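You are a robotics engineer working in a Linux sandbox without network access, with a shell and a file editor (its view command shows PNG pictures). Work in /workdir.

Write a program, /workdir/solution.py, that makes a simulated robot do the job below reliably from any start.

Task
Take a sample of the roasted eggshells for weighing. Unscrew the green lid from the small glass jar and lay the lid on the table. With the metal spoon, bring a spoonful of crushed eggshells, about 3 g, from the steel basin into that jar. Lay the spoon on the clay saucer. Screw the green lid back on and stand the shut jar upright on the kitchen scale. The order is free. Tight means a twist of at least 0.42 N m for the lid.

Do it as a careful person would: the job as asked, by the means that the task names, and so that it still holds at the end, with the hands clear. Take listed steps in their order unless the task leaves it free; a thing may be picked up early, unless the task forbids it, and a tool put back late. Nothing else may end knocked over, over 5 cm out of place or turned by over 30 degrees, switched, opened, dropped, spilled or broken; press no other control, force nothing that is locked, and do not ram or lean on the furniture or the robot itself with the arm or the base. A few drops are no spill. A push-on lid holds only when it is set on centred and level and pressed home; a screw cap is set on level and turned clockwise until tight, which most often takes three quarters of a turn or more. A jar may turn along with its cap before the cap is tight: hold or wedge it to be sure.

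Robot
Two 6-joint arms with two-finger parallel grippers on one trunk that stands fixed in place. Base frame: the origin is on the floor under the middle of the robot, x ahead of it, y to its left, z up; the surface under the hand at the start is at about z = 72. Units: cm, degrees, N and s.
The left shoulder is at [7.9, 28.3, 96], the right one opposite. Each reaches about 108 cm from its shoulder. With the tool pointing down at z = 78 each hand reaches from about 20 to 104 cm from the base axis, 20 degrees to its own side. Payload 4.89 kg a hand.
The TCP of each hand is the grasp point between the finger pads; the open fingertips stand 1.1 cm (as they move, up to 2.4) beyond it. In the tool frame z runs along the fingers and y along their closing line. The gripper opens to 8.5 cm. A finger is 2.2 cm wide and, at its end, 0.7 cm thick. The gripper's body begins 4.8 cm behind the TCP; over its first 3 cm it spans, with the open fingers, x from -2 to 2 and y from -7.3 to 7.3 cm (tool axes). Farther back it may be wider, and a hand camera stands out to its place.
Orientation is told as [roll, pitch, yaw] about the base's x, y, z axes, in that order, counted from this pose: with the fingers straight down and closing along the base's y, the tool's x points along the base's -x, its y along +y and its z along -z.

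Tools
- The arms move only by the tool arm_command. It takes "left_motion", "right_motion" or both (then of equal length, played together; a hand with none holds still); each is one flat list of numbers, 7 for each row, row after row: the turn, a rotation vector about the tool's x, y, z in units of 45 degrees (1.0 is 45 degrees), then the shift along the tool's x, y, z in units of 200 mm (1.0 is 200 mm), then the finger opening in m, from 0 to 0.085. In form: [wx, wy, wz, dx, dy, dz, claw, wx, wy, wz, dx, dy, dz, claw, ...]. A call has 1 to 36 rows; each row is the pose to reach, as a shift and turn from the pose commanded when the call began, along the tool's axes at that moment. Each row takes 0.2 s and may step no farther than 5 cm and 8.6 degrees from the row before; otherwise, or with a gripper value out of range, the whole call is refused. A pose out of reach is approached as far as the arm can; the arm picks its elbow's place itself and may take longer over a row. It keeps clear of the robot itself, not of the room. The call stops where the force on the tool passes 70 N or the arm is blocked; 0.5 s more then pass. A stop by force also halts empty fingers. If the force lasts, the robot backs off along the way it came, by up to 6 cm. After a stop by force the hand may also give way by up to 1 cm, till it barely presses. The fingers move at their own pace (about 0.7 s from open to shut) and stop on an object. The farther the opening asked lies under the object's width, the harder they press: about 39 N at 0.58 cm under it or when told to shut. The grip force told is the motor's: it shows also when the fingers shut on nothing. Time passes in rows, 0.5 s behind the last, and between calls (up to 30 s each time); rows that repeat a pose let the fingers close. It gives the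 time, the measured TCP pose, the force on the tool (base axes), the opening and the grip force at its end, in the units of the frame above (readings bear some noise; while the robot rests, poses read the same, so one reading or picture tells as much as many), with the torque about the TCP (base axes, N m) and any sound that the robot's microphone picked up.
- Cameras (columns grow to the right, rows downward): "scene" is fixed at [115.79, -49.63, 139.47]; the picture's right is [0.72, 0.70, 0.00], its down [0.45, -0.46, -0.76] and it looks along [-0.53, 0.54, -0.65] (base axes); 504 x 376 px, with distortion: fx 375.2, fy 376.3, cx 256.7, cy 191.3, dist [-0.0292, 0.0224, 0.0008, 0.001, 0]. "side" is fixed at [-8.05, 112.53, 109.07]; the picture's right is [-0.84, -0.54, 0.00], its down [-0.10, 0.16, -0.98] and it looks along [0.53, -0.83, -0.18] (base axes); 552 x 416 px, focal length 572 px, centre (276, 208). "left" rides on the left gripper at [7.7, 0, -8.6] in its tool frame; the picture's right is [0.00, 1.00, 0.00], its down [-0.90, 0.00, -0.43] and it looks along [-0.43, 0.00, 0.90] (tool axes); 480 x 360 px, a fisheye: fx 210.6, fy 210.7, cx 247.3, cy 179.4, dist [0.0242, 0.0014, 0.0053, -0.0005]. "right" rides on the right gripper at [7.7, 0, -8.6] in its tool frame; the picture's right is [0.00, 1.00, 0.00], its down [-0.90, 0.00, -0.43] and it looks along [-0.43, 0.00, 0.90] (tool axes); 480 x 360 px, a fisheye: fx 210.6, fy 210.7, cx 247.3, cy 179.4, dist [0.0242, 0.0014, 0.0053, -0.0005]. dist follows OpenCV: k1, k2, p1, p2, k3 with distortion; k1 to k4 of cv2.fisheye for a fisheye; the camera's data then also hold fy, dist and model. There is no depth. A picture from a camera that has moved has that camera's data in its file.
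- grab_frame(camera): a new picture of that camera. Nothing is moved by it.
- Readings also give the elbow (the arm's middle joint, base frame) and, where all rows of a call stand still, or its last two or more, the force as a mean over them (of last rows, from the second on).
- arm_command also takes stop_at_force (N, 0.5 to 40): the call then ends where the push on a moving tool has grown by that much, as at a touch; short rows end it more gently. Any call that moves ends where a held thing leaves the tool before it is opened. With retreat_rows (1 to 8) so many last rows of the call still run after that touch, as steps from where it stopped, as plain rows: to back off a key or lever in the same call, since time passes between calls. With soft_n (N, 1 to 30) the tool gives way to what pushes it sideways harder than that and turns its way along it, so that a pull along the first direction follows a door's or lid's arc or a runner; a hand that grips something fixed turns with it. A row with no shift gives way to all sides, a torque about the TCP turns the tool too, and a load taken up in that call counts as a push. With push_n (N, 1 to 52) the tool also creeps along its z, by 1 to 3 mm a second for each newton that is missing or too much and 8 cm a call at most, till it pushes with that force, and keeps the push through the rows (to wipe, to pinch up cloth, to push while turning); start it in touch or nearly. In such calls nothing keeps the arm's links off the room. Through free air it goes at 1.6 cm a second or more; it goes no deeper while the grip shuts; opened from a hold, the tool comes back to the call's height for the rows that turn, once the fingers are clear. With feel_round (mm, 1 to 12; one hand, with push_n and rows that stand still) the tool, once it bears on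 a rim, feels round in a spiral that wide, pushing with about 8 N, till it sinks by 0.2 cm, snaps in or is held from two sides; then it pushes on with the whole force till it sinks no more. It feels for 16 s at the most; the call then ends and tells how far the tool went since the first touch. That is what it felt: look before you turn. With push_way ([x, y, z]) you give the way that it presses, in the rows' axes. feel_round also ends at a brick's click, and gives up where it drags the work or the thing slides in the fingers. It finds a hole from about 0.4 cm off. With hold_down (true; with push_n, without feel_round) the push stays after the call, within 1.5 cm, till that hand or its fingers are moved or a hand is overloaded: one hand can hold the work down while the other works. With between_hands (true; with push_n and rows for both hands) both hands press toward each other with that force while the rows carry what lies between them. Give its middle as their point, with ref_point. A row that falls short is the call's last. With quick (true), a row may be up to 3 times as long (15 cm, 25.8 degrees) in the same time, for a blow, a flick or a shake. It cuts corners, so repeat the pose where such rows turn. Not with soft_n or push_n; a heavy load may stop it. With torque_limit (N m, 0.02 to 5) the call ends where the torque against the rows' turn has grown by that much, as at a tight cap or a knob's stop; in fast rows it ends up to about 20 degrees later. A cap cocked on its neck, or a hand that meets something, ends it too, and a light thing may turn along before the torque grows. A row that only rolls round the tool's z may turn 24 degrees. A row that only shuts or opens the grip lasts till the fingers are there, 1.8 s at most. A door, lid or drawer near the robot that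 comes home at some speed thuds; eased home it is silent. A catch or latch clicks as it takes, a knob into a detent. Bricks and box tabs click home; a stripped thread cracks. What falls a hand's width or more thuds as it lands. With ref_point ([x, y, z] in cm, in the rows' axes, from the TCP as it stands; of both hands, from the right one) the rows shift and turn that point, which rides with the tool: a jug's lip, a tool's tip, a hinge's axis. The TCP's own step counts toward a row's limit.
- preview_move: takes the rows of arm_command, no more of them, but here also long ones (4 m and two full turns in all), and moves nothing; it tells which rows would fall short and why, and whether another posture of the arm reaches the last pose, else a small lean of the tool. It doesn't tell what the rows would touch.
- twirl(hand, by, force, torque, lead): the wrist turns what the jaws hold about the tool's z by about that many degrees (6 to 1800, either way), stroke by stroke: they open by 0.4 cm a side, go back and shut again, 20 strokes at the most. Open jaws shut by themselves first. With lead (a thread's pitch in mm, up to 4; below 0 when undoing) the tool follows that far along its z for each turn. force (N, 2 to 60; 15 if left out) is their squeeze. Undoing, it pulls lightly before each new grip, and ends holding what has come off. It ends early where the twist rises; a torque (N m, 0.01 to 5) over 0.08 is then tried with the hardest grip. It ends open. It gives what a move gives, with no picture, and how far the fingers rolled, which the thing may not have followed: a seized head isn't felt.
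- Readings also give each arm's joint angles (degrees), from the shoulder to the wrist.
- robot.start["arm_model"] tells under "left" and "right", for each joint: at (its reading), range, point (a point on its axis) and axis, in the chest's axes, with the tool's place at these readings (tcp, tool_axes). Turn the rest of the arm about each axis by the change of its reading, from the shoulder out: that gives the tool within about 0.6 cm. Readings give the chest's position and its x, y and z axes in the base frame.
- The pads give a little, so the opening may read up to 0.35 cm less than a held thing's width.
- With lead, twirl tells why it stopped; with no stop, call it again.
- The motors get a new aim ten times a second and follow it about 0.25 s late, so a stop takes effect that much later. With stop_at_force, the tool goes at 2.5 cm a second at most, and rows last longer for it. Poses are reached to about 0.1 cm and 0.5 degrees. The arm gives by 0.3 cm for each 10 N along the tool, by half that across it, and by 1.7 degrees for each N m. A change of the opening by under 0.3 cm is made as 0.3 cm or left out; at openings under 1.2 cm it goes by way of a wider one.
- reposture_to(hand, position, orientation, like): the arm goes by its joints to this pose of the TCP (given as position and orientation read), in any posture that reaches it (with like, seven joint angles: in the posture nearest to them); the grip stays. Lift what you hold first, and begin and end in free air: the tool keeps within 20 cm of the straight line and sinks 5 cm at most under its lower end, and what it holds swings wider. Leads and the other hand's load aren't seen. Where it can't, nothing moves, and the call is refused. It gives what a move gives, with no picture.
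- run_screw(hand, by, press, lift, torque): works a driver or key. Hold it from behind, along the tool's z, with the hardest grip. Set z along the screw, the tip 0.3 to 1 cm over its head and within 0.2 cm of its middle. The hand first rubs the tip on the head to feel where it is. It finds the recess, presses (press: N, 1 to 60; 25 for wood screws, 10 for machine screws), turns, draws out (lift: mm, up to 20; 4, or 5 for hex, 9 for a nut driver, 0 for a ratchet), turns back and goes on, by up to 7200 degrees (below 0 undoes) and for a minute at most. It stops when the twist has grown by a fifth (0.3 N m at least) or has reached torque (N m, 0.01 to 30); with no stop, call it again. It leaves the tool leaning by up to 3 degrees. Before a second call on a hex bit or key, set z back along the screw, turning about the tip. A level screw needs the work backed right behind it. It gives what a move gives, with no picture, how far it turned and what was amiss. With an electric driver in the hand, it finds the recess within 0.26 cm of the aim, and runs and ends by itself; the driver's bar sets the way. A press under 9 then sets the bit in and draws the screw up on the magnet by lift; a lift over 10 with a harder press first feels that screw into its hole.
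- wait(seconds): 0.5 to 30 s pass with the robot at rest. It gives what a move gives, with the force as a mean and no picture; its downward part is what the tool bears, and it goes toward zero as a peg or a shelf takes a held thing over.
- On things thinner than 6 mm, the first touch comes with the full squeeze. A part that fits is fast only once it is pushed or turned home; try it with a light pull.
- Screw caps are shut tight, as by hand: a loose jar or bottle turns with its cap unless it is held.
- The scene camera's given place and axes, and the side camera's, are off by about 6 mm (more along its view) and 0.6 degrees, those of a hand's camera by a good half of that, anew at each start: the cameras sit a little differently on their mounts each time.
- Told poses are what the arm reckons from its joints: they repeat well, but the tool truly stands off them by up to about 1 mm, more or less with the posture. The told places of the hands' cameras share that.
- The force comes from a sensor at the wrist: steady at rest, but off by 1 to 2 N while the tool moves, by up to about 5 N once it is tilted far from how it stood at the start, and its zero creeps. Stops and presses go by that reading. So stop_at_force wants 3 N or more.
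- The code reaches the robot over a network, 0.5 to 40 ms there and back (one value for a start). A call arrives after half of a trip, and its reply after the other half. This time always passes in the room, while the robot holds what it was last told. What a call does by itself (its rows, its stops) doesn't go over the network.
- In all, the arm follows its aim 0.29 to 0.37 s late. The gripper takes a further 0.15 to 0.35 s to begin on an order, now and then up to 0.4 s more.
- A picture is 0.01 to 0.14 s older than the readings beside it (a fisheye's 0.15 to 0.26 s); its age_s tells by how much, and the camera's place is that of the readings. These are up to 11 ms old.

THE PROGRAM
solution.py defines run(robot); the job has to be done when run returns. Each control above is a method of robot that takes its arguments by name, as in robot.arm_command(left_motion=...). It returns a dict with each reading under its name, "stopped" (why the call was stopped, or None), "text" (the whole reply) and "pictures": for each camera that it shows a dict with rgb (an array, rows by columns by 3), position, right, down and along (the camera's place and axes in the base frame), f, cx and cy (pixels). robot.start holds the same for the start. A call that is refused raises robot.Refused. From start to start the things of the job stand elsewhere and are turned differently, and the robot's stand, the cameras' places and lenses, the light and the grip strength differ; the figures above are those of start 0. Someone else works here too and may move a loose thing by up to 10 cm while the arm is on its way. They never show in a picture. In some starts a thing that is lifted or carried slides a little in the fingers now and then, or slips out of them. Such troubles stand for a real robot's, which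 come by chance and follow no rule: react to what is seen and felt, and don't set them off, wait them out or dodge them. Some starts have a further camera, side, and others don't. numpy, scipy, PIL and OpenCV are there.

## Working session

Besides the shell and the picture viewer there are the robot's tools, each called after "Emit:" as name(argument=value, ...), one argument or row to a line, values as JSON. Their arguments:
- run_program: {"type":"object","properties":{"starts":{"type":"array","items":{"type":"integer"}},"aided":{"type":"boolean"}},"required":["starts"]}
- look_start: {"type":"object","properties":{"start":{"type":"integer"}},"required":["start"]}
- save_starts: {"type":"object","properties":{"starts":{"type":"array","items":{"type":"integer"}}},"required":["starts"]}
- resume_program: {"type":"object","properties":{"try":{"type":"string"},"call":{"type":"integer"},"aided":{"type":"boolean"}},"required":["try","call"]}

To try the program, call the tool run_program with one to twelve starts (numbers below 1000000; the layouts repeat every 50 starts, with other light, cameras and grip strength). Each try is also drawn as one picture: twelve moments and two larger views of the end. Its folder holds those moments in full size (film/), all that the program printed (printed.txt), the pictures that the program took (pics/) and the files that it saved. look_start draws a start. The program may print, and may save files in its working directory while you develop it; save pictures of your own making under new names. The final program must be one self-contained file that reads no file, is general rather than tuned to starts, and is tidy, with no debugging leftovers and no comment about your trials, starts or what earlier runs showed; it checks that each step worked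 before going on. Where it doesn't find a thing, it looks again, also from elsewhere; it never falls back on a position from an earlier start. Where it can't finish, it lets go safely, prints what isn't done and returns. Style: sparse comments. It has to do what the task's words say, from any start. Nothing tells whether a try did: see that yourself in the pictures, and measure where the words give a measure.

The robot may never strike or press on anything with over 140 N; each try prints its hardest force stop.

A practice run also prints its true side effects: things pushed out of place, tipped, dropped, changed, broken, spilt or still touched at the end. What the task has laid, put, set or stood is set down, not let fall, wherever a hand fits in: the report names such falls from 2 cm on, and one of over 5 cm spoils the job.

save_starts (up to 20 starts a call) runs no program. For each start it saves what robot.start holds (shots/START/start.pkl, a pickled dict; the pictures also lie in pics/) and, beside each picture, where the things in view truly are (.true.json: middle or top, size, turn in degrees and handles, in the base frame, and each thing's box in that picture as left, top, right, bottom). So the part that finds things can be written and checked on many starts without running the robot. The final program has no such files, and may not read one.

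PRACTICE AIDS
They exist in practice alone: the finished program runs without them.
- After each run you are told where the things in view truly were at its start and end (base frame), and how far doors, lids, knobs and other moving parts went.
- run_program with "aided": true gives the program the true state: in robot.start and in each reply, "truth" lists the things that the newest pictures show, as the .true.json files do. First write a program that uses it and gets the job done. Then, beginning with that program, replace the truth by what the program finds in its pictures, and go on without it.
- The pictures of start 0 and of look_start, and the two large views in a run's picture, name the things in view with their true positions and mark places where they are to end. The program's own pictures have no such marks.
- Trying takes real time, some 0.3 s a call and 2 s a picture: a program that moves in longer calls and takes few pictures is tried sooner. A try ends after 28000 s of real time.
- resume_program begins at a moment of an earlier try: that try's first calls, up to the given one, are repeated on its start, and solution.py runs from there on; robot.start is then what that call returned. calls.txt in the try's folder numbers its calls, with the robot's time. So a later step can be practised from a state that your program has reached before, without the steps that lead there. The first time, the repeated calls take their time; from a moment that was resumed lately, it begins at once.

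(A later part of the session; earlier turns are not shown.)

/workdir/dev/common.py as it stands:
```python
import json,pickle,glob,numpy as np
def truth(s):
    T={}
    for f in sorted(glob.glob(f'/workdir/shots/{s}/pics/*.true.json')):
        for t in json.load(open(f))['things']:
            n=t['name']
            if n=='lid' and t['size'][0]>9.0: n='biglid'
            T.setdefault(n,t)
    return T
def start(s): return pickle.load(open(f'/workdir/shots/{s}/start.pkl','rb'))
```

```bash
cd /workdir/dev; cat src/d_job.py
```

```text
# ---------------------------------------------------------------- the job

# Where each hand looks from: x, y, z and pitch.
LOOKOUTS = {
    'left': [(66, 28, 102, 5), (52, 32, 98, 20), (54, 8, 98, 20), (48, 48, 98, 20), (66, 8, 102, 15),
             (42, 18, 96, 15), (52, -14, 100, 20)],
    'right': [(64, -28, 100, 12), (52, -24, 100, 20), (74, -34, 102, 15), (54, -42, 100, 20), (56, -4, 100, 15)],
}
RIGHT_ASIDE = vec(48, -68, 102)
STEADY_YAW, STEADY_PITCH = 90.0, -60.0
STROKE_FROM, STROKE_TO = -135.0, -45.0
STROKE_RISE = 0.1
THREAD_DEPTH = 0.35


class Job:
    def __init__(self, robot):
        self.robot = robot
        self.left, self.right = Hand(robot, 'left'), Hand(robot, 'right')
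        self.shoulder = at(robot.start['arm_model']['left']['point'][0], 0)
        self.basin = self.pan = self.saucer = self.spoon = self.jar = self.lid = None
        self.steadied = False
        self.lid_turn = 0.0
        self.spoon_offset, self.spoon_lean, self.spoon_turn = np.zeros(3), 0.0, 180
        self.spoon_laden = False
        self.skim_depth, self.scoops = 1.1, 0

    # ------------------------------------------------------------ finding things

    def search(self, hand, shape, name, height, near):
        """Looks from one place after another, the nearest first, till the thing is plainly seen."""
        best, reach = None, 22 if shape is SPOON else 32
        far_edge = np.inf if self.basin is None else self.basin[0] - 2
        for post in sorted(LOOKOUTS[hand.name], key=lambda post: apart(post, near)):
            if not hand.reaches(hand.goal(post[:3], 0, post[3])):
                continue
            hand.travel(post[:3], 0, post[3], height=96)
            view = hand.look()
            seen = find(view, shape, vec(min(view.position[0], far_edge - reach), view.position[1], height), reach)
            if seen and (best is None or seen.score > best.score):
                best = seen
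            if best and best.score > shape.least + 0.07:
                break
        if best is None:
            raise Setback(f'the {name} is not to be seen')
        return best

    def right_hand_aside(self):
        if apart(self.right.aim, RIGHT_ASIDE) > 1:
            self.right.travel(RIGHT_ASIDE, 0, 0, height=98)

    def survey(self):
        scale = self.search(self.right, SCALE, 'scale', TABLE, LOOKOUTS['right'][0])
        self.pan = scale.place + 1.8 * way(scale.yaw)  # the display takes up the near end
        self.saucer = self.search(self.right, SAUCER, 'saucer', TABLE, self.right.aim).place
        self.right_hand_aside()
        self.basin = self.search(self.left, BASIN, 'basin', TABLE, LOOKOUTS['left'][0]).place
        self.spoon = self.search(self.left, SPOON, 'spoon', TABLE, LOOKOUTS['left'][1])
        self.jar = self.search(self.left, LID, 'jar', JAR_TOP, LOOKOUTS['left'][2]).place

    def calibrate(self, hand, lid):
        """The lid must come out at one place however the wrist is turned: that gives the camera's offset."""
        sides, points, yaw = [], [], hand.aim[3]
        for turn in (45, -45, 0):
            hand.move(yaw=yaw + turn, turn=20)
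            seen = find(hand.look(), LID, lid, 2.5)
            if seen is None:
                return
            sides.append(np.hstack([np.eye(3, 2), -tool_axes(hand.pose)]))
            points.append(seen.fitted - lid[2] * UP)
        solution, misfit = np.linalg.lstsq(np.vstack(sides), np.concatenate(points), rcond=None)[:2]
        if misfit.sum() < 0.1:
            hand.camera_shift = solution[2:]

    def hover_over_lid(self, hand, place, yaw_for=lambda place: 0.0):
        """Brings the open hand over the lid, wherever that now is; returns the middle of its top."""
        for _ in range(7):
            hand.travel(place + 4.5 * UP, yaw_for(place), 0)
            seen = find(hand.look(), LID, place, 12)
            if seen is None:
                seen = self.search(hand, LID, 'lid', place[2], place)
            elif hand.camera_shift is None and apart(seen.place, place) < 1.5:
                self.calibrate(hand, seen.place)
            elif apart(seen.place, place) < 0.8:
                return seen.place
            place = seen.place
        raise Setback('the lid could not be located')

    # ------------------------------------------------------------ the jar

    def work_place(self):
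        """Beside the basin, with room behind the jar for the right hand."""
        places = [at(self.basin, JAR_TOP) - 25.2 * way(angle) for angle in (31, 22, 12, 2)]
        return max(places, key=lambda place: min(11, gap_between(self.saucer, [place, place - 17 * way(STEADY_YAW)])))

    def clear_work_place(self):
        place = self.work_place()
        self.jar = self.hover_over_lid(self.left, self.jar)
        in_the_way = gap_between(self.spoon_span(12), [place, place - 25 * way(STEADY_YAW)]) < 13
        if in_the_way or self.spoon_stance(SPOON_LEAN) is None:
            self.shift_spoon()

    def carry_jar(self, hand, goal, by=()):
        for _ in range(3):
            self.jar = self.hover_over_lid(hand, self.jar)
            if apart(self.jar, goal) < 1.2:
                return
            hand.move(self.jar + 3 * UP)
            hand.move(self.jar + 0.1 * UP, stop_at_force=5)
            hand.grasp('jar', LID_WIDTHS)
            stops = [at(place, JAR_TOP + 3.8) for place in (self.jar, *by, goal)] + [goal + 1.2 * UP]
            hand.follow(through([hand.aim, *map(hand.goal, stops)], step=2.0))
            if hand.touch(goal[2] + 0.1, force=4) > 1:
                raise Setback('something is under the jar')
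            hand.release()
            self.jar = goal
        raise Setback('the jar does not stay where it is put')

    def steady_jar(self):
        self.carry_jar(self.left, self.work_place())
        self.left.move(self.jar + 9 * UP, -90)
        right, jar = self.right, self.jar

        def behind(distance, z=TABLE + 5.5):
            return at(jar, z) - distance * way(STEADY_YAW)

        def check_jar(slack):
            seen = find(self.left.look(), LID, jar, 12)
            if seen is None or apart(seen.place, jar) > slack:
                raise Setback('the jar has moved')
            self.jar = seen.place

        right.travel(behind(12, 94), STEADY_YAW, STEADY_PITCH)
        self.steadied = True
        try:
            right.move(behind(5, TABLE + 10))
            check_jar(0.5)
            right.move(behind(4), stop_at_force=5)
            check_jar(0.5)
            # The jar is almost as wide as the open fingers: a light pinch with their tips centres it first.
            right.move(behind(2.4), step=0.5, stop_at_force=5)
            right.grip(7.9)
            right.grip(OPEN)
            right.move(behind(1.0), step=0.4, stop_at_force=6)
            if not 7.9 < right.grip(0) < 8.45:
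                raise Setback('the fingers missed the jar')
            check_jar(0.9)
        except Setback:
            self.let_go_of_jar()
            self.saucer = self.search(right, SAUCER, 'saucer', TABLE, LOOKOUTS['right'][1]).place
            raise
        self.jar = self.hover_over_lid(self.left, self.jar, lambda place: -90.0)

    def let_go_of_jar(self):
        if self.steadied:
            right, back = self.right, -way(STEADY_YAW)
            right.release()
            right.play(line(right.aim, right.goal(right.aim[:3] + 3.5 * back), 0.6))
            right.rise(TABLE + 10)
            right.play(line(right.aim, right.goal(at(right.aim, 94) + 8 * back)))
            self.steadied = False

    def weigh_jar(self):
        self.left.travel(at(self.basin + vec(-30, 15, 0), 98), -90, 0)
        self.let_go_of_jar()
        try:
            self.carry_jar(self.right, at(self.pan, JAR_TOP + SCALE_HEIGHT), [vec(self.basin[0] - 21, self.pan[1])])
        except Setback:
            self.jar = at(self.right.aim, JAR_TOP + SCALE_HEIGHT * (apart(self.right.aim, self.pan) < 11))
            raise

    # ------------------------------------------------------------ the lid

    def grip_top(self, yaw, above):
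        """Shuts the fingers on the lid or the bare neck; returns the force read while they were still free."""
        left = self.left
        left.move(yaw=yaw, turn=20)
        left.move(self.jar + above * UP, pitch=0, step=1, stop_at_force=5)
        slack = left.rest()
        left.grasp('top of the jar', NECK_OR_LID_WIDTHS)
        return slack

    def lift_lid(self, slack):
        """Pulls lightly on the held lid and lifts it off, unless the thread holds it."""
        left = self.left
        grip = left.aim[:3]
        for pull in (0.4, 0.8):
            left.move(grip + pull * UP, step=0.2)
            if left.rest()[2] < slack[2] - 2.5:
                left.load = 'top of the jar'
                left.move(grip)
                return False
        left.load = 'lid'
        left.move(at(grip, JAR_TOP + 2.5), step=0.5, stop_at_force=8)
        return True

    def lid_yaw(self, place):
        return wrap(bearing(self.jar - place))

    def lay_lid(self):
        def room(place):
            return min(10, gap_between(place, self.spoon_span(8)), apart(place, self.saucer) - 6)

        spots = [at(self.jar, TABLE + LID_HEIGHT) + distance * way(angle)
                 for distance in (16, 21) for angle in (195, 175, 215, 155, 135)]
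        self.lid = max(spots, key=room)
        self.left.travel(self.lid + 1.8 * UP, self.lid_yaw(self.lid), 0, height=JAR_TOP + 2.5)
        self.left.touch(self.lid[2] + 0.1)
        self.left.release()

    def open_jar(self):
        left = self.left
        left.travel(self.jar + 3 * UP, STROKE_FROM, 0)
        for stroke in range(8):
            slack = self.grip_top(STROKE_FROM, 0.1 + STROKE_RISE * stroke)
            if left.read('width') < LID_WIDTHS[0]:
                left.release()
                self.lid = self.search(left, LID, 'lid', TABLE + LID_HEIGHT, self.jar).place
                break
            left.move(left.aim[:3] + STROKE_RISE * UP, STROKE_TO)
            if self.lift_lid(slack):
                self.lay_lid()
                break
            left.release()
        else:
            raise Setback('the lid does not come off')
        self.lid = self.hover_over_lid(left, self.lid, self.lid_yaw)

    def yield_to_neck(self, slack):
        """The push of the gripped neck leads the hand to the jar's axis, along the closing line."""
        left = self.left
        across = way(left.aim[3] + 90)
        for _ in range(4):
            push = (left.rest() - slack) @ across
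            self.jar = self.jar + ((left.pose[:3] - self.jar) @ across + 0.03 * push) * across
            if abs(push) < 1.5:
                break
            left.move(at(self.jar, left.aim[2]))
        left.release()

    def set_lid_on(self):
        left = self.left
        self.lid = self.hover_over_lid(left, self.lid, self.lid_yaw)
        left.move(self.lid + 3 * UP, left.aim[3] + 45)
        left.move(self.lid + 0.3 * UP, stop_at_force=5)
        # Gripped one way and then the other, the lid comes to the middle of the hand.
        left.grip(0)
        left.release()
        left.move(yaw=left.aim[3] - 90, turn=20)
        left.grasp('lid', LID_WIDTHS)
        seated = left.pose[2] - self.lid[2] + JAR_TOP + THREAD_DEPTH
        left.travel(at(self.jar, seated + 1.4), STROKE_TO, 0, height=JAR_TOP + 3.5)
        slack = left.rest()
        if left.touch(seated, force=3.5, step=0.1) > 0.25:
            left.press([left.aim] * 3, feel_round=6)
        left.press([left.aim] * 3 + line(left.aim, left.goal(yaw=STROKE_FROM)))
        if self.lift_lid(slack):
            raise Setback('the lid has not taken its thread')
        self.lid_turn = STROKE_TO - STROKE_FROM

    def screw_tight(self):
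        left = self.left
        for _ in range(8):
            left.move(yaw=STROKE_TO, turn=20)
            slack, tight = left.read('wrist_torque')[2], False
            self.grip_top(STROKE_TO, 0.35)
            stroke = line(left.aim, left.goal(left.aim[:3] - STROKE_RISE * UP, STROKE_FROM), turn=5)
            if left.play(stroke, torque_limit=0.35):
                for _ in range(8):
                    tight = left.read('wrist_torque')[2] - slack > TIGHT
                    left.move(yaw=left.aim[3] + (1 if tight else -3))
                    if tight:
                        break
            self.lid_turn += STROKE_TO - left.aim[3]
            left.release()
            if tight:
                return
        raise Setback('the lid does not get tight')

    def shut_jar(self):
        left = self.left
        left.travel(self.jar + 3 * UP, STROKE_FROM, 0)
        slack = self.grip_top(STROKE_FROM, 0.6)
        if left.read('width') < LID_WIDTHS[0]:
            self.yield_to_neck(slack)
            self.yield_to_neck(self.grip_top(STROKE_TO, 0.6))
            self.set_lid_on()
        elif self.lift_lid(slack):
            raise Setback('the lid lay loose on the jar')
        left.release()
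        self.screw_tight()
        left.move(self.jar + 4.5 * UP)
        seen = find(left.look(), LID, self.jar, 3)
        if self.lid_turn < 150 or seen is None or np.linalg.norm(seen.fitted - self.jar) > 0.8:
            self.open_jar()
            raise Setback('the lid did not run home on its thread')

    # ------------------------------------------------------------ the spoon

    def spoon_span(self, behind):
        return [self.spoon.place + distance * way(self.spoon.yaw) for distance in (-behind, SPOON_TIP[0])]

    def left_yaw(self, yaw, place):
        """The same turn, counted within the range of the wrist."""
        return wrap(yaw, bearing(place - self.shoulder) + 15)

    def spoon_stance(self, lean):
        """A yaw at which the hand can reach the handle; a leaning hand needs its camera over the bowl."""
        for turn in (180, 0) if lean == 0 else (180,):
            yaw = self.left_yaw(self.spoon.yaw + turn, self.spoon.place)
            if self.left.reaches(self.left.goal(self.spoon.place + 2 * UP, yaw, lean)):
                return yaw
        return None

    def take_spoon(self, lean, forward=0.0):
        """Returns False if the handle is out of reach with that lean."""
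        left, height = self.left, CRUISE
        for _ in range(8):
            yaw = self.spoon_stance(lean)
            if yaw is None:
                return False
            left.travel(at(self.spoon.place, height), yaw, lean)
            seen = find(left.look(), SPOON, self.spoon.place, 12)
            there = seen and apart(seen.place, self.spoon.place) < 1.5 and abs(wrap(seen.yaw - self.spoon.yaw)) < 8
            self.spoon = seen or self.search(left, SPOON, 'spoon', TABLE, self.spoon.place)
            if there and height < CRUISE:
                break
            height = TABLE + 6.5 if there else CRUISE
        else:
            raise Setback('the spoon could not be located')
        fingertips_down = TABLE + 2.35 + lean / 120
        left.claw = 0.0
        left.move(at(self.spoon.place + forward * way(self.spoon.yaw), TABLE + 5),
                  yaw + wrap(2 * (self.spoon.yaw - yaw)) / 2, step=0.3)
        # A spoon that lies askew would roll over in the grip: press its handle level first.
        left.touch(fingertips_down + 1.0 + 0.14 * forward)
        left.move(left.aim[:3] + 0.5 * UP, step=0.25)
        left.grip(2.4)
        if left.touch(fingertips_down) > 0.5:
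            raise Setback('the fingers do not get down beside the handle')
        left.move(left.aim[:3] + 0.15 * UP)
        left.grasp('spoon', HANDLE_WIDTHS)
        self.spoon_offset = (at(left.pose, TABLE) - forward * way(self.spoon.yaw) - left.pose[:3]) @ tool_axes(left.pose)
        self.spoon_lean, self.spoon_turn = lean, 180 * round((left.aim[3] - self.spoon.yaw) / 180)
        left.move(left.aim[:3] + 4 * UP, step=1.5)
        return True

    def spoon_pose(self, point, heading, dip, local=SPOON_TIP):
        """The hand's pose that brings a point of the held spoon, by default its tip, to a place."""
        pose = vec(0, 0, 0, self.left_yaw(heading + self.spoon_turn, point), self.spoon_lean - dip, 0)
        pose[:3] = point - turned([heading, dip, 0]) @ local - tool_axes(pose) @ self.spoon_offset
        return pose

    def lay_spoon(self, pose):
        self.left.travel(pose[:3] + 2 * UP, *pose[3:5])
        self.left.touch(pose[2])
        self.left.release(2.4)
        self.left.move(self.left.aim[:3] + 4 * UP, step=1.5)
        self.left.claw = OPEN
        self.left.rise()

    def park_spoon(self):
        heading = 75.0
        others = [place for place in (self.jar, self.lid) if place is not None]

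        def room(place):
            span = [place - 7 * way(heading), place + 13 * way(heading)]
            return min(11, *(gap_between(other, span) for other in others))

        place = max((self.basin + vec(-30, y, 0) for y in (8, 13, 18)), key=room)
        self.spoon = Sighting(place, heading, 0, place)
        self.lay_spoon(self.spoon_pose(place, heading, 0, np.zeros(3)))

    def slide_spoon(self):
        """Close by the trunk the hand cannot stand over the handle: the open fingers sweep it farther out."""
        left, outward = self.left, wrap(2 * self.spoon.yaw + 180) / 2
        behind = self.spoon.place + 1.5 * way(self.spoon.yaw) - 3.2 * way(outward)
        left.travel(at(behind, TABLE + 5), outward, SPOON_LEAN)
        left.move(at(behind, TABLE + 1.75), step=0.5, stop_at_force=4)
        left.play(line(left.aim, left.goal(left.aim[:3] + 13 * way(outward)), 0.5), stop_at_force=6)
        left.move(left.aim[:3] - 2 * way(outward))
        self.spoon = self.search(left, SPOON, 'spoon', TABLE, left.aim)

    def shift_spoon(self):
        if not self.take_spoon(0):
            self.slide_spoon()
            if not self.take_spoon(0):
                raise Setback('the spoon is out of reach')
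        self.park_spoon()

    def take_spoon_leaning(self, forward=0.0):
        if not self.take_spoon(SPOON_LEAN, forward):
            self.shift_spoon()
            if not self.take_spoon(SPOON_LEAN, forward):
                raise Setback('the spoon is out of reach')

    def put_spoon_away(self):
        left, middle = self.left, vec(6.2, 0, 0)
        self.right_hand_aside()
        self.take_spoon_leaning(forward=2.0)

        def resting_pose():
            outward = bearing(self.saucer - self.shoulder)
            for turn in (45, 70, 30, 100, -30, -60):
                pose = self.spoon_pose(at(self.saucer, TABLE + 1.3), outward + turn, 7, middle)
                if left.reaches(pose):
                    return pose
            raise Setback('the saucer is out of reach')

        height = 11
        for _ in range(6):
            pose = resting_pose()
            left.travel(pose[:3] + height * UP, *pose[3:5])
            seen = find(left.look(), SAUCER, self.saucer, 13)
            if seen is None and height > 4:
                self.park_spoon()
                self.saucer = self.search(self.right, SAUCER, 'saucer', TABLE, self.saucer).place
                raise Setback('the saucer has moved')
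            there = seen and apart(seen.place, self.saucer) < 1.5
            self.saucer = seen.place if seen else self.saucer
            if there and height == 4:
                break
            height = 4 if there else 11
        pose = resting_pose()
        self.lay_spoon(pose)
        self.spoon = (find(left.look(), SPOON, self.saucer + 1.7 * UP, 15)
                      or self.search(left, SPOON, 'spoon', TABLE, self.saucer))
        if apart(self.spoon.place + middle[0] * way(self.spoon.yaw), self.saucer) > 3:
            raise Setback('the spoon is not on the saucer')

    # ------------------------------------------------------------ the sample

    def sweep(self, *stations, step=2.5):
        """Leads the spoon's tip through stations, each a place and the spoon's dip."""
        left = self.left
        dip = self.spoon_lean - left.aim[4]
        tip = left.aim[:3] + tool_axes(left.aim) @ self.spoon_offset + turned([SCOOP_HEADING, dip, 0]) @ SPOON_TIP
        path = through([vec(*place, dip) for place, dip in ((tip, dip), *stations)], step=step, turn=7)
        left.follow([self.spoon_pose(station[:3], SCOOP_HEADING, station[3]) for station in path])

    def over_heap(self, z=HEAP_TOP + 6.5):
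        return at(self.basin, z) - 7 * way(SCOOP_HEADING - 15)

    def view_spoon(self):
        """A picture of the held spoon against the heap, and the pose that it should have."""
        self.sweep((self.over_heap(), -12))
        view, hand = self.left.look(), self.left.pose
        return view, vec(*hand[:3] + tool_axes(hand) @ self.spoon_offset, hand[3] + 180, self.spoon_lean - hand[4], 0)

    def check_spoon(self):
        """Finds how the empty spoon sits in the fingers now."""
        pose, hand = find_held_spoon(*self.view_spoon()), self.left.pose
        if pose is None or self.left.read('width') < HANDLE_WIDTHS[0]:
            raise Setback('the spoon has slipped')
        self.spoon_offset, self.spoon_lean = (pose[:3] - hand[:3]) @ tool_axes(hand), pose[4] + hand[4]
        if abs(self.spoon_lean - SPOON_LEAN) > 15:
            raise Setback('the spoon has turned in the fingers')

    def scoop(self, depth):
        spot = self.basin - 7 * way(SCOOP_HEADING - (0, 45, -35)[self.scoops % 3])
        self.scoops += 1

        def sunk(ahead, by):
            place = spot + ahead * way(SCOOP_HEADING)
            return at(place, HEAP_TOP - HEAP_SLOPE * apart(place, self.basin) - by)

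        self.spoon_laden = True
        self.sweep((sunk(-2.3, -3), 35))
        self.sweep((sunk(-1, depth), 35), (sunk(1, depth), 20), (sunk(1.5, -2), 5),
                   (self.over_heap(), -5), (self.over_heap(), -25), step=1.3)

    def tip_back(self):
        place = at(self.basin, HEAP_TOP - 3) - 11.5 * way(SCOOP_HEADING - 10)
        self.sweep((place + 3 * UP, 25))
        self.spoon_laden = False
        self.sweep((place, 60), *[(place, 76)] * 3, (self.over_heap(), 30))

    def measure_out(self, have):
        """Scoops till the spoon holds a good part of what the sample lacks, and no more."""
        depth_per_gram, most = 0.13, (MOST_SAMPLE - have) / 1.1
        wanted = most - FLAKE
        for attempt in range(12):
            self.check_spoon()
            self.scoop(self.skim_depth + depth_per_gram * wanted)
            grams = grams_on_spoon(*self.view_spoon())
            self.skim_depth += 0.03 + 0.7 * depth_per_gram * np.clip(wanted - grams, -3, 3)
            if max(FLAKE / 2, wanted / (2 + attempt / 2)) < grams < most:
                return
            if grams > FLAKE / 2:
                self.tip_back()
        raise Setback('no spoonful of the right size was got')

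    def pour(self):
        def mouth(ahead, above):
            return self.jar + ahead * way(SCOOP_HEADING) + above * UP

        self.sweep((self.over_heap(), 3), (mouth(5, 5), 3), (mouth(3, 2.5), 3), (mouth(2.2, 0.8), 15),
                   (mouth(1.6, -0.5), 28), (mouth(1.4, -2), 45), (mouth(1.2, -3), 60),
                   *[(mouth(0.3, -3.3), 92)] * 3, step=1.0)
        self.sweep((mouth(0.3, 4), 85), (mouth(3, 6), 20))

    def look_into_jar(self):
        """A hand that holds the spoon is rolled aside, so that the spoon hides nothing."""
        left, views = self.left, []
        for aside in (-1.2, 1.2):
            pose = vec(0, 0, 0, self.left_yaw(SCOOP_HEADING + 180, self.jar), 25, 21 if left.load else 0)
            pose[:3] = self.jar + 17 * UP + aside * way(SCOOP_HEADING + 90) - tool_axes(pose) @ CAMERA
            left.follow(through(left.route(pose), step=3.0))
            views.append(left.look())
        grams = grams_in_jar(views, self.jar)
        if grams is None:
            raise Setback('the bottom of the jar is not to be seen')
        return grams

    def fill_jar(self):
        left = self.left
        have = self.look_into_jar() if self.scoops else 0.0
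        for _ in range(5):
            if have >= LEAST_SAMPLE:
                return self.free_hands()
            if left.load is None:
                self.take_spoon_leaning()
            pose = self.spoon_pose(self.over_heap(), SCOOP_HEADING, 0)
            left.travel(pose[:3], *pose[3:5], height=CRUISE + 2)
            self.measure_out(have)
            self.pour()
            self.spoon_laden = False
            have = self.look_into_jar()
        raise Setback('too little has come into the jar')

    # ------------------------------------------------------------ the whole

    def free_hands(self):
        """Sets down what a hand still carries and lifts it clear; the steadied jar stays held."""
        for hand in [self.left] if self.steadied else [self.left, self.right]:
            hand.rest()
            held = hand.load if hand.read('width') > 0.15 else None
            if held == 'spoon':
                if self.spoon_laden:
                    hand.rise(hand.aim[2] + 5)
                    self.sweep((self.over_heap(), 0))
                    self.tip_back()
                self.park_spoon()
            elif held == 'lid':
                self.lay_lid()
            elif held == 'jar':
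                hand.touch(JAR_TOP + 0.1, force=4)
            if hand.claw < OPEN:
                hand.release(min(OPEN, hand.read('width') + 1.5))
            hand.rise()
            hand.release()
        if not self.steadied:
            self.right_hand_aside()

    def attempt(self, name, step, tries=5):
        for _ in range(tries):
            try:
                step()
                return True
            except (Setback, self.robot.Refused) as trouble:
                print(f'Trying to {name}: {trouble}.')
            for _ in range(2):
                try:
                    self.free_hands()
                    break
                except (Setback, self.robot.Refused) as trouble:
                    print(f'Freeing the hands: {trouble}.')
        return False

    def run(self):
        steps = [('find the things', self.survey),
                 ('make room beside the basin', self.clear_work_place),
                 ('steady the jar', self.steady_jar),
                 ('take the lid off', self.open_jar),
                 ('spoon the sample into the jar', self.fill_jar),
                 ('screw the lid on', self.shut_jar),
                 ('stand the jar on the scale', self.weigh_jar),
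                 ('lay the spoon on the saucer', self.put_spoon_away)]
        while steps and self.attempt(*steps[0]):
            steps.pop(0)
        self.left.rise(CRUISE + 6)
        self.let_go_of_jar()
        print('Not done: ' + '; '.join(name for name, _ in steps) + '.' if steps else 'Done.')


def run(robot):
    Job(robot).run()
```

```bash
cd /workdir/dev; cat src/b_vision.py; cat src/z_dev.py; cat build.sh; cat sm; cat lg; cat ed.py
```

```text
# ---------------------------------------------------------------- seeing

# Half the outline of the open gripper in its camera, in focal lengths from the picture's centre.
GRIPPER = np.array([(0, .55), (.3, .57), (.35, .5), (.3, .25), (.33, .13), (.48, .16), (.6, .34),
                    (.8, .35), (1, .66), (1, 1), (0, 1)])

Cues = namedtuple('Cues', 'light warmth seen')
Shape = namedtuple('Shape', 'points normals edge turns cell least parts', defaults=[1])
Sighting = namedtuple('Sighting', 'place yaw score fitted')


class View:
    """A picture from a hand's fisheye camera."""

    def __init__(self, picture, shift=0.0):
        self.rgb = np.asarray(picture['rgb'], np.float32)
        self.position = np.asarray(picture['position'], float) + shift
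        self.axes = np.array([picture[key] for key in ('right', 'down', 'along')], float)
        self.focal = vec(picture['f'], picture['fy'])
        self.centre = vec(picture['cx'], picture['cy'])
        self.lens = [*picture['dist'][3::-1], 1]
        seen = np.zeros(self.rgb.shape[:2], np.float32)
        cv2.circle(seen, self.centre.astype(int).tolist(), int(1.13 * self.focal[0]), 1, -1)
        for side in (-1, 1):
            cv2.fillPoly(seen, [np.int32(self.centre + GRIPPER * [side, 1] * self.focal)], 0)
        smooth = cv2.GaussianBlur(self.rgb, (0, 0), 0.6) + 8
        self.cues = np.dstack([np.log(smooth.mean(2)), np.log(smooth[..., 0] / smooth[..., 1]), seen])

    def project(self, points):
        local = (points - self.position) @ self.axes.T
        radius = np.hypot(local[..., :1], local[..., 1:2]) + 1e-9
        angle = np.arctan2(radius, local[..., 2:])
        return self.centre + self.focal * local[..., :2] / radius * angle * np.polyval(self.lens, angle ** 2)

    def sample(self, image, points):
        where = np.moveaxis(self.project(points)[..., ::-1], -1, 0)
        return np.array([ndimage.map_coordinates(layer, where, order=1) for layer in np.moveaxis(image, -1, 0)])


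def soft(value, scale):
    return value / (np.abs(value) + scale)


def ramp(value, low, high):
    return np.clip((value - low) / (high - low), 0, 1)


def spoon_edge(inner, outer, across):
    dimmest, wood = np.minimum(outer.light, across.light), np.minimum(outer.warmth, across.warmth)
    contrast = np.maximum(dimmest - inner.light, (inner.light - np.maximum(outer.light, across.light)) / 2)
    by_light = ramp(inner.warmth, 0.45, 0.25) * soft(np.maximum(contrast, 0), 0.25)
    by_colour = soft(np.maximum(wood - inner.warmth, -0.015), 0.07)
    return np.clip(np.maximum(wood / 0.15, dimmest - 4.3), 0.3, 1) * (by_light + by_colour) / 2


def steel_edge(inner, outer, across):
    grey = ramp(inner.warmth, 0.55, 0.35) * ramp(inner.warmth, -0.3, -0.15)
    contrast = soft(outer.warmth - inner.warmth, 0.08) + soft(np.abs(outer.light - inner.light), 0.3)
    return np.clip(outer.warmth / 0.12, 0.3, 1) * grey * contrast / 2


def dark_edge(inner, outer, across):
    change = outer.light - inner.light
    return soft(np.maximum(change, -change / 3) + 2 * np.maximum(outer.warmth - inner.warmth, 0), 0.8)


def green_edge(inner, outer, across):
    return ramp(inner.warmth, 0, -0.25) * soft(np.maximum(outer.warmth - inner.warmth, 0), 0.7)


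def clay_edge(inner, outer, across):
    return np.clip(outer.warmth / 0.1, 0.3, 1) * soft(inner.warmth - outer.warmth, 0.15)


def circle(radius, height, count):
    normals = np.array([way(angle) for angle in np.arange(count) * 360 / count])
    return radius * normals + height * UP, normals


def rectangle(length, width, height):
    points, normals = [], []
    for angle, depth, side in zip(range(0, 360, 90), [length, width] * 2, [width, length] * 2):
        for along in np.linspace(2 - side / 2, side / 2 - 2, 10):
            points.append(at(way(angle) * depth / 2 + way(angle + 90) * along, height))
            normals.append(way(angle))
    return np.array(points), np.array(normals)


def spoon_outline():
    """Handle, then bowl, as it lies; the origin is on the table under the place to grip."""
    handle = [(x, np.interp(x, [-6, -4, 0, 5.5], [.5, .55, .48, .29]), np.interp(x, [-6.4, 0, 5], [.2, .9, 1.6]))
              for x in np.linspace(-5.6, 5.4, 11)]
    bowl = [(9.45 - 3 * np.cos(a), 1.92 * np.sin(a) * (1 + 0.1 * np.cos(a)), SPOON_TIP[2])
            for a in np.radians(np.linspace(33, 173, 11))]
    sides = []
    for points in (np.array(handle), np.array(bowl)):
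        normals = np.cross(UP, np.gradient(points, axis=0))
        normals /= np.linalg.norm(normals, axis=1, keepdims=True)
        sides += [np.stack([points, normals]) * [1, side, 1] for side in (-1, 1)]
    return np.concatenate(sides, axis=1)


SPOON = Shape(*spoon_outline(), spoon_edge, range(0, 360, 3), cell=0.25, least=0.24, parts=2)
HELD_SPOON = SPOON._replace(edge=dark_edge)
SCALE = Shape(*rectangle(22, 17, SCALE_HEIGHT), steel_edge, range(-90, 90, 3), cell=0.4, least=0.38)
BASIN = Shape(*circle(17.9, 10.0, 90), steel_edge, [0], cell=0.4, least=0.3)
SAUCER = Shape(*circle(7.45, 2.7, 48), clay_edge, [0], cell=0.35, least=0.28)
LID = Shape(*circle(3.55, 0, 48), green_edge, [0], cell=0.3, least=0.3)


def probes(shape, gap):
    """For each point of the outline: just inside, just outside, and outside on the other side."""
    room = np.abs(shape.points[:, 1:2]) + np.abs(shape.normals[:, :1])
    outer = shape.points + gap * shape.normals
    return np.array([shape.points - np.minimum(gap, room) * shape.normals, outer, outer * [1, -1, 1]])


def match(view, shape, poses, gap):
    points = np.einsum('kij,spj->spki', turned(poses[:, 3:]), probes(shape, gap)) + poses[:, :3]
    inner, outer, across = (Cues(*cues) for cues in np.swapaxes(view.sample(view.cues, points), 0, 1))
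    seen = (inner.seen * outer.seen).reshape(shape.parts, -1, len(poses))
    supports = (seen * shape.edge(inner, outer, across).reshape(seen.shape)).mean(1) / np.maximum(seen.mean(1), 0.75)
    return np.maximum(supports, 0).prod(0) ** (1 / shape.parts)


def refine(view, shape, pose, spread):
    """Cross-entropy search for the pose near the given one at which the outline fits best."""
    random = np.random.default_rng(0)
    finest = max(0.1, np.linalg.norm(view.position - pose[:3]) / 170)
    mean, scatter = np.zeros(6), np.eye(6)
    for gap in np.geomspace(max(0.4, finest), finest, 14):
        tries = random.multivariate_normal(mean, scatter, 300)
        scores = match(view, shape, pose + tries * spread, gap) - 0.003 * (tries ** 2).sum(1)
        best = tries[np.argsort(scores)[-40:]]
        mean, scatter = best.mean(0), 0.9 * np.cov(best.T) + 0.2 * scatter
    return pose + mean * spread, scores.max()


def scan(view, shape, around, reach):
    """The best fit of the outline on a grid of places and turns round a point."""
    cell = shape.cell
    half, rim = int(reach / cell), int(np.hypot(*shape.points.T[:2]).max() / cell) + 3
    axis = np.arange(-half - rim, half + rim + 1) * cell
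    grid = around + np.stack(np.broadcast_arrays(axis[:, None], axis, 0), -1)
    cues = view.sample(view.cues, grid + shape.points[:, 2].mean() * UP)
    places = grid[rim:-rim, rim:-rim]
    off_robot = places[..., 0] > 25

    def shifted(offset):
        i, j = rim + np.rint(offset[:2] / cell).astype(int)
        return Cues(*cues[:, i:i + 2 * half + 1, j:j + 2 * half + 1])

    def support(part):
        total = count = 0
        for points in part:
            inner, outer, across = map(shifted, points)
            seen = inner.seen * outer.seen
            total, count = total + seen * shape.edge(inner, outer, across), count + seen
        return np.maximum(total, 0) / np.maximum(count, 0.75 * len(part))

    best, pose = 0, None
    parts = np.array_split(np.swapaxes(probes(shape, 1.5 * cell), 0, 1), shape.parts)
    for yaw in shape.turns:
        supports = [support(part @ turned([yaw, 0, 0]).T) for part in parts]
        scores = off_robot * np.prod(supports, axis=0) ** (1 / shape.parts)
        index = np.unravel_index(scores.argmax(), scores.shape)
        if scores[index] > best:
            best, pose = scores[index], vec(*places[index], yaw, 0, 0)
    return pose, best


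def find(view, shape, around, reach):
    pose, score = scan(view, shape, around, reach)
    if score < shape.least:
        return None
    spread = vec(0.4, 0.4, 0.5, 0, 0, 0) if len(shape.turns) == 1 else vec(0.3, 0.3, 0, 2, 0, 0)
    pose, _ = refine(view, shape, pose, spread)
    ray = pose[:3] + shape.points[:, 2].mean() * UP - view.position
    return Sighting(pose[:3] + ray * (around[2] - pose[2]) / ray[2], pose[3], score, pose[:3])


def find_held_spoon(view, expected):
    """The spoon's pose near the expected one, or None; it may have slid and pivoted between the pads."""
    fits = [refine(view, HELD_SPOON, expected + vec(0, 0, 0, 0, pivot, 0), vec(0.4, 0.4, 0.05, 1.5, 4, 0))
            for pivot in (0, -15, 15)]
    pose, score = max(fits, key=lambda fit: fit[1] - abs(fit[0][4] - expected[4]) / 200)
    return pose if score > HELD_SPOON.least else None


def patch(view, pose, middle, size, cell):
    """Local coordinates and colours of a square patch that lies level in a thing's frame."""
    x, y = np.meshgrid(*[np.arange(-size / 2, size / 2, cell)] * 2)
    points = pose[:3] + (middle + np.dstack([x, y, 0 * x])) @ turned(pose[3:]).T
    return x, y, view.sample(view.rgb, points)


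def grams_on_spoon(view, pose):
    """Judged by the share of the dark bowl that the flakes and their mirror images cover."""
    x, y, colour = patch(view, pose, vec(9.45, 0, SPOON_TIP[2]), 8, 0.05)
    radius = np.hypot(x / 3, y / (1.92 * (1 - x / 30)))
    white = colour.min(0)
    cover = np.mean(white[radius < 0.93] > np.percentile(white[radius > 1.15], 90) / 2)
    return FLAKE * np.interp(cover, [0.1, 0.3, 0.45, 0.65, 0.8, 0.9], [0, 2, 3.8, 7.4, 10.3, 14])


def grams_in_jar(views, jar):
    """Flakes, lit or shaded, lack the green of the jar's bottom; unlike glare, they stay put from view to view."""
    lacks = []
    for view in views:
        x, y, colour = patch(view, vec(*at(jar, TABLE), 0, 0, 0), 1.0 * UP, 11, 0.08)
        colour = ndimage.gaussian_filter(colour, (0, 1.5, 1.5))
        green, light = (layer / np.percentile(layer[np.hypot(x, y) < 3], 65)
                        for layer in (colour[1] - colour[0], colour[1]))
        regions = ndimage.label((green > 0.5) & (light > 0.7))[0]
        bottom = regions == np.bincount(regions.ravel(), regions.ravel() > 0).argmax()
        middle, radius = cv2.minEnclosingCircle(np.float32([x[bottom], y[bottom]]).T)
        if 3.3 < radius < 4.7:
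            inside = np.hypot(x - middle[0], y - middle[1]) < radius - 0.35
            lacks.append(inside * (1 - green + 0.5 * np.abs(1 - light)))
    if not lacks:
        return None
    lack, count = np.min(lacks, axis=0), 0
    while lack.max() > 0.53:
        peak = lack.argmax()
        lack[np.hypot(x - x.flat[peak], y - y.flat[peak]) < 0.8] = 0
        count += 1
    return FLAKE * count




# ======== development logging
import pickle, traceback, sys
np.set_printoptions(precision=2, suppress=True, linewidth=220)
class Spy:
    def __init__(s, robot): s.r = robot; s.start = robot.start; s.Refused = robot.Refused; s.n = 0; s.last = robot.start; s.truth = None
    def __getattr__(s, name):
        def call(**kw):
            r = getattr(s.r, name)(**kw); s.n += 1
            who = [f.name for f in traceback.extract_stack() if f.name in Job.__dict__ and f.name not in ('run','attempt')]
            tag = f'{s.n} ' + '>'.join(who[-2:])
            if name == 'grab_frame':
                d = dict(r['pictures'][kw['camera']]); h = getattr(JOB, kw['camera'])
                d.update(pose={'left': JOB.left.pose, 'right': JOB.right.pose}, truth=r.get('truth'), shift=h.camera_shift, hand=h.name, jar=JOB.jar, held=(JOB.spoon_offset, JOB.spoon_lean))
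                s.truth = r.get('truth')
                if type(s.r).__name__ != 'Mock': pickle.dump(d, open(f'p{s.n:03d}_{who[-1] if who else "end"}.pkl', 'wb'))
                print(tag, 'PIC')
            elif name == 'preview_move':
                if 'fall short' in r['text']: print(tag, 'PREVIEW', r['text'][:140])
            else:
                s.last = r
                if name == 'arm_command':
                    h = 'left' if 'left_motion' in kw else 'right'
                    x = [l[:170] for l in r['text'].split('\n') if not l.startswith(('left_', 'right_', 'time', 'chest', 'truth', 'left joints', 'right joints'))]
                    print(tag, 't', r['time'], h[0], r[h+'_position'], r[h+'_orientation'], 'F', r[h+'_contact_force'], 'Tz', r[h+'_wrist_torque'][2], 'w', r[h+'_width'], r[h+'_finger_force'], *(['!!', x] if x else []))
            return r
        return call
def _true(name):
    for t in SPY.truth or []:
        if t['name'] == name and not (name == 'lid' and t['size'][0] > 9): return t
_find, _gs, _gj, _held = find, grams_on_spoon, grams_in_jar, find_held_spoon
def find(view, shape, around, reach):
    s = _find(view, shape, around, reach)
    name = [n for k, n in ((LID, 'lid'), (SPOON, 'spoon'), (SCALE, 'kitchen scale'), (BASIN, 'steel basin'), (SAUCER, 'plant saucer')) if k.points is shape.points][0]
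    t = _true(name); x = ''
    if t:
        c = vec(*t['centre']) - (3*way(t['yaw']) if name == 'spoon' else 0)
        x = f"TRUE {c} yaw {t['yaw']} tilt {t['tilt']}" + (f" ERR {(s.place-c)[:2]}" if s else '')
    print('    FIND', name, s and f'{s.place} yaw {s.yaw:.1f} score {s.score:.2f} z {s.fitted[2]:.2f}', x)
    return s
def find_held_spoon(view, pose):
    r = _held(view, pose); t = _true('spoon'); t = t and (t['centre'], t['yaw'], t['tilt'])
    if r is None: print('    HELD none', t)
    else: print('    HELD', r, 'change', r-pose, 'score %.2f' % match(view, HELD_SPOON, r[None], .1)[0], 'mid', r[:3]+turned(r[3:])@vec(3,0,.9), t)
    return r
def grams_on_spoon(view, pose):
    g = _gs(view, pose); print('    FLAKES spoon %.2f skim %.2f scoop %d' % (g / FLAKE, JOB.skim_depth, JOB.scoops)); return g
def grams_in_jar(view, jar):
    g = _gj(view, jar); print('    FLAKES jar', g and g / FLAKE); return g
def run(robot):
    global JOB, SPY
    robot.start.setdefault('arm_model', {'left': {'point': [[6, 42, 0]]}, 'right': {'point': [[6, -42, 0]]}})
    SPY = Spy(robot); JOB = Job(SPY); JOB.run()
    try:
        JOB.left.travel(vec(50, 20, 100), -90, 0); JOB.left.look(); JOB.right.travel(at(JOB.pan - vec(9, 0, 0), 92), 0, 0, height=98); JOB.right.look()
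    except Exception as e: print('tail', e)

#!/bin/bash
cd /workdir/dev/src
cat a_base.py b_vision.py c_hand.py d_job.py > ../clean.py
if [ "$1" = dev ]; then cat ../clean.py z_dev.py > /workdir/solution.py; else cp ../clean.py /workdir/solution.py; fi
#!/bin/bash
for d in /workdir/runs/$1_start*; do echo "== $(basename $d): $(awk '/^[0-9]+ .* t [0-9]/{n=$1} /FLAKES spoon/{printf "s%.1f(%.2f) ",$3,$5} /FLAKES jar/{printf "JAR=%s@%s ",$3,n} /^(Try|Free|Not|Done|tail)/{sub("Trying to ",""); printf "[%s %s] ",n,substr($0,1,'${2:-90}')}' $d/printed.txt)"; done
#!/bin/bash
# lg run_start [from] [to]
sed -E -e 's/ ?!! \["(left|right) joints allow[^"]*"\]//' -e 's/"(left|right) joints allow[^"]*", //' -e 's/"?stopped in row ([0-9]+) \([a-z ]+\): the force on the tool changed[^]]*/TOUCH/' -e "s/.stopped in row ([0-9]+) \([a-z ]+\): the torque grew[^]]*/TORQUE/" -e 's/, / /g' -e 's/ +/ /g' -e 's/^([0-9]+) [a-z_]+>/\1 /' /workdir/runs/$1/printed.txt | awk -v a=${2:-0} -v b=${3:-99999} '/^[0-9]+ /{n=$1} n>=a && n<=b' | grep -v ' PIC$'
def sub(f,a,b,n=1):
    s=open('/workdir/dev/'+f).read(); assert s.count(a)==n or (n==0 and a in s),(f,a,s.count(a)); open('/workdir/dev/'+f,'w').write(s.replace(a,b))
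def cut(f,a,b,new):
    s=open('/workdir/dev/'+f).read(); i=s.index(a); j=s.index(b,i) if b else len(s); open('/workdir/dev/'+f,'w').write(s[:i]+new+s[j:])
A,B,C,D,Z=('src/'+n+'.py' for n in ('a_base','b_vision','c_hand','d_job','z_dev'))
```

```bash
cd /workdir/dev; cat mock.py; cat vj.py; ls ../runs | tail -30; ls ../runs/014_start15 | head -50
```

```text
import sys,types,numpy as np
from scipy.spatial.transform import Rotation as Rot
sys.path.insert(0,'/workdir'); import solution as S
from solution import vec,at,way,apart,tool_axes,turned,UP
from common import truth,start
class Refused(Exception): pass
class Mock:
    mock=True; Refused=Refused
    def __init__(s,n,fail=0.0):
        s.start=start(n); T=truth(n); s.t=0; s.n=0; s.rng=np.random.default_rng(n); s.fail=fail; s.pics=0
        s.P={h:vec(*s.start[h+'_position']) for h in('left','right')}; s.R={h:tool_axes(np.zeros(6)) for h in s.P}; s.W={h:8.5 for h in s.P}; s.held={h:None for h in s.P}
        s.jar=at(T['sample jar']['centre'],83.1); s.lid=None; s.thread=270; s.syaw=T['spoon']['yaw']; s.spoon=at(T['spoon']['centre'],72)-3*way(s.syaw); s.T=T; s.Tz=0; s.F=0
    def rd(s,stopped=None):
        d={'stopped':stopped,'text':'','time':round(s.t,1)}
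        for h in s.P:
            y,p,r=Rot.from_matrix(s.R[h]*[-1,1,-1]).as_euler('ZYX',degrees=True)
            d.update({h+'_position':s.P[h].round(2).tolist(),h+'_orientation':np.round([r,p,y],1).tolist(),h+'_contact_force':[0,0,s.F],h+'_mean force':[0,0,s.F],h+'_wrist_torque':[0,0,s.Tz],h+'_width':s.W[h],h+'_finger_force':0})
        return d
    def wait(s,seconds): s.t+=seconds; return s.rd()
    def grab_frame(s,camera): s.pics+=1; return dict(s.rd(),pictures={camera:dict(s.start['pictures'][camera],position=s.P[camera]+s.R[camera]@[7.7,0,-8.6])})
    def preview_move(s,**kw):
        rows=np.reshape(list(kw.values())[0],(-1,7)); assert len(rows)<=36,len(rows); return {'text':'ok'}
    def floor(s,h):
        p=s.P[h]; k=s.held[h]
        if k=='jar': return 83.2+1.8*(apart(p,s.T['kitchen scale']['centre'])<10)
        if k=='lid': return 83.7 if apart(p,s.jar)<1 else 73.6
        if k=='spoon': return 75.5 if apart(p,s.T['plant saucer']['centre'])<8 else 74.5
        return 75.6 if s.W[h]<0.5 else 74.5 if s.W[h]<3 else 73.1
    def arm_command(s,stop_at_force=None,torque_limit=None,push_n=None,feel_round=None,**kw):
        (k,rows),=kw.items(); h=k[:-7]; rows=np.reshape(rows,(-1,7)); assert 1<=len(rows)<=36
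        P0,R0=s.P[h].copy(),s.R[h].copy(); s.t+=.5
        for r in rows:
            P=P0+R0@r[3:6]*20; R=R0@Rot.from_rotvec(r[:3]*np.pi/4).as_matrix(); w=np.degrees(Rot.from_matrix(s.R[h].T@R).as_rotvec()); d=np.linalg.norm(P-s.P[h])
            assert d<=5 and 0<=r[6]<=0.085,(d,r)
            assert np.linalg.norm(w)<=8.6 or (np.linalg.norm(w)<=24 and d<1e-3 and np.hypot(*w[:2])<.01),(w,d)
            s.t+=max(.2,d/2.5 if stop_at_force else 0)
            if s.rng.random()<s.fail: return s.rd('blocked')
            if stop_at_force and P[2]<s.floor(h)-1e-6 and P[2]<s.P[h][2]: s.P[h]=at(P,s.floor(h)); return s.rd('touch')
            s.P[h],s.R[h]=P,R; c=r[6]*100; k=s.held[h]
            if k=='lid' and s.lid is not None and apart(P,s.jar)<1 and s.P[h][2]<84.2 and P[2]>P0[2]: s.held[h]=k='screwed'; s.lid=None; s.thread=90
            if k=='screwed':
                s.thread+=w[2]; s.Tz=max(0,(s.thread-260)*.04); s.F=-6*(P[2]>83.55)
                if s.thread<0: s.held[h]='lid'; s.F=0; s.thread=0
                elif torque_limit and s.Tz>torque_limit: return s.rd('torque')
            if k and c>s.W[h]:
                if k=='jar': s.jar=P-.1*UP
                if k=='lid': s.lid=None if apart(P,s.jar)<1 else at(P,73.5)
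                if k=='spoon': s.spoon=at(P+R@s.so,72); s.syaw=S.bearing(R@s.sd)
                s.held[h]=k=None; s.Tz=s.F=0
            if not k:
                s.W[h]=c
                if c<8.2 and apart(P,s.jar)<3 and P[2]<80: s.held[h],s.W[h]='side',8.2
                elif c<7 and s.lid is None and np.linalg.norm(P-s.jar)<1.2: s.held[h],s.W[h]='screwed' if s.held['right']=='side' else 'jar',7.1
                elif c<6 and np.linalg.norm(P-s.jar)<1.2: s.held[h],s.W[h]='neck',6.5
                elif c<7 and s.lid is not None and np.linalg.norm(P-s.lid)<1: s.held[h],s.W[h]='lid',7.1
                elif c<.9 and apart(P,s.spoon)<2.5 and P[2]<75: s.held[h],s.W[h]='spoon',.95; s.so=(s.spoon-P)@R; s.sd=way(s.syaw)@R
        return s.rd()
    def find(s,view,shape,around,reach):
        g=lambda n:at(s.T[n]['centre'],72)
        p,y={id(S.LID):(s.jar if s.lid is None else s.lid,0),id(S.SPOON):(s.spoon,s.syaw),id(S.SCALE):(g('kitchen scale'),0),id(S.BASIN):(g('steel basin'),0),id(S.SAUCER):(g('plant saucer'),0)}[id(shape)]
        if np.abs(p-around)[:2].max()>reach or abs(p[2]-around[2])>3 or s.rng.random()<s.fail*20: return None
        return S.Sighting(at(p,around[2]),y,.6,p)
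if __name__=='__main__':
    import io,contextlib
    for n in eval(sys.argv[1]):
        m=Mock(n,float(sys.argv[2])); S._find=m.find; S._held=lambda v,p:p; g=[0]
        def gs(v,p):
            who=[f.name for f in S.traceback.extract_stack()]
            r=m.rng.uniform(0,3.8) if S.JOB.scoops>g[0] else 0; g[0]=S.JOB.scoops; return r
        S._gs=gs; S._gj=lambda v,j:m.rng.choice([2.2,3])
        out=io.StringIO()
        try:
            with contextlib.redirect_stdout(out): S.run(m)
        finally: open('o1.txt','w').write(out.getvalue())
        print(n,'t %.0f calls %d pics %d'%(m.t,S.SPY.n,m.pics),[l for l in out.getvalue().split('\n') if l.startswith(('Try','Free','Not','Done'))])
import sys,pickle,glob; sys.path.insert(0,'/workdir/dev')
from clean import *
ims=[]
for f in sys.argv[1:]:
    p=pickle.load(open(f,'rb')); v=View(p)
    c=np.int32(v.project(at(v.position,73)))
    im=cv2.resize(p['rgb'][c[1]-46:c[1]+46,c[0]-46:c[0]+46,::-1],None,fx=2.7,fy=2.7,interpolation=cv2.INTER_CUBIC)
    g=grams_in_jar(v)
    cv2.putText(im,f[17:24]+' n=%s'%(g and g/FLAKE),(5,15),0,0.5,(0,255,255),1); ims.append(im)
while len(ims)%6: ims.append(ims[0]*0)
cv2.imwrite('m.png',np.vstack([np.hstack(ims[i:i+6]) for i in range(0,len(ims),6)]))
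007_start75
007_start84
008_start3
009_start11
009_start17
009_start25
009_start31
009_start38
009_start4
010_start31
011_start11
011_start2
011_start25
011_start3
011_start31
011_start34
012_start34
013_start3
014_start13
014_start15
014_start17
014_start21
014_start24
014_start25
014_start28
014_start3
014_start31
014_start34
014_start5
014_start8
calls.txt
film
film.png
p004_search.pkl
p008_search.pkl
p013_search.pkl
p017_search.pkl
p021_search.pkl
p025_search.pkl
p029_search.pkl
p033_search.pkl
p036_hover_over_lid.pkl
p039_calibrate.pkl
p042_calibrate.pkl
p045_calibrate.pkl
p048_hover_over_lid.pkl
p052_take_spoon.pkl
p056_take_spoon.pkl
p073_hover_over_lid.pkl
p082_hover_over_lid.pkl
p087_steady_jar.pkl
p090_steady_jar.pkl
p097_steady_jar.pkl
p100_hover_over_lid.pkl
p103_lid_on_jar.pkl
p143_hover_over_lid.pkl
p147_take_spoon.pkl
p151_take_spoon.pkl
p163_view_spoon.pkl
p168_view_spoon.pkl
p180_look_into_jar.pkl
p184_view_spoon.pkl
p189_view_spoon.pkl
p195_look_into_jar.pkl
p205_lid_on_jar.pkl
p230_hover_over_lid.pkl
p253_lid_on_jar.pkl
p269_hover_over_lid.pkl
p293_lid_on_jar.pkl
p311_hover_over_lid.pkl
p350_shut_jar.pkl
p358_hover_over_lid.pkl
p361_calibrate.pkl
p364_calibrate.pkl
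p367_calibrate.pkl
p370_hover_over_lid.pkl
p379_hover_over_lid.pkl
p384_take_spoon.pkl
p388_take_spoon.pkl
p400_put_spoon_away.pkl
```

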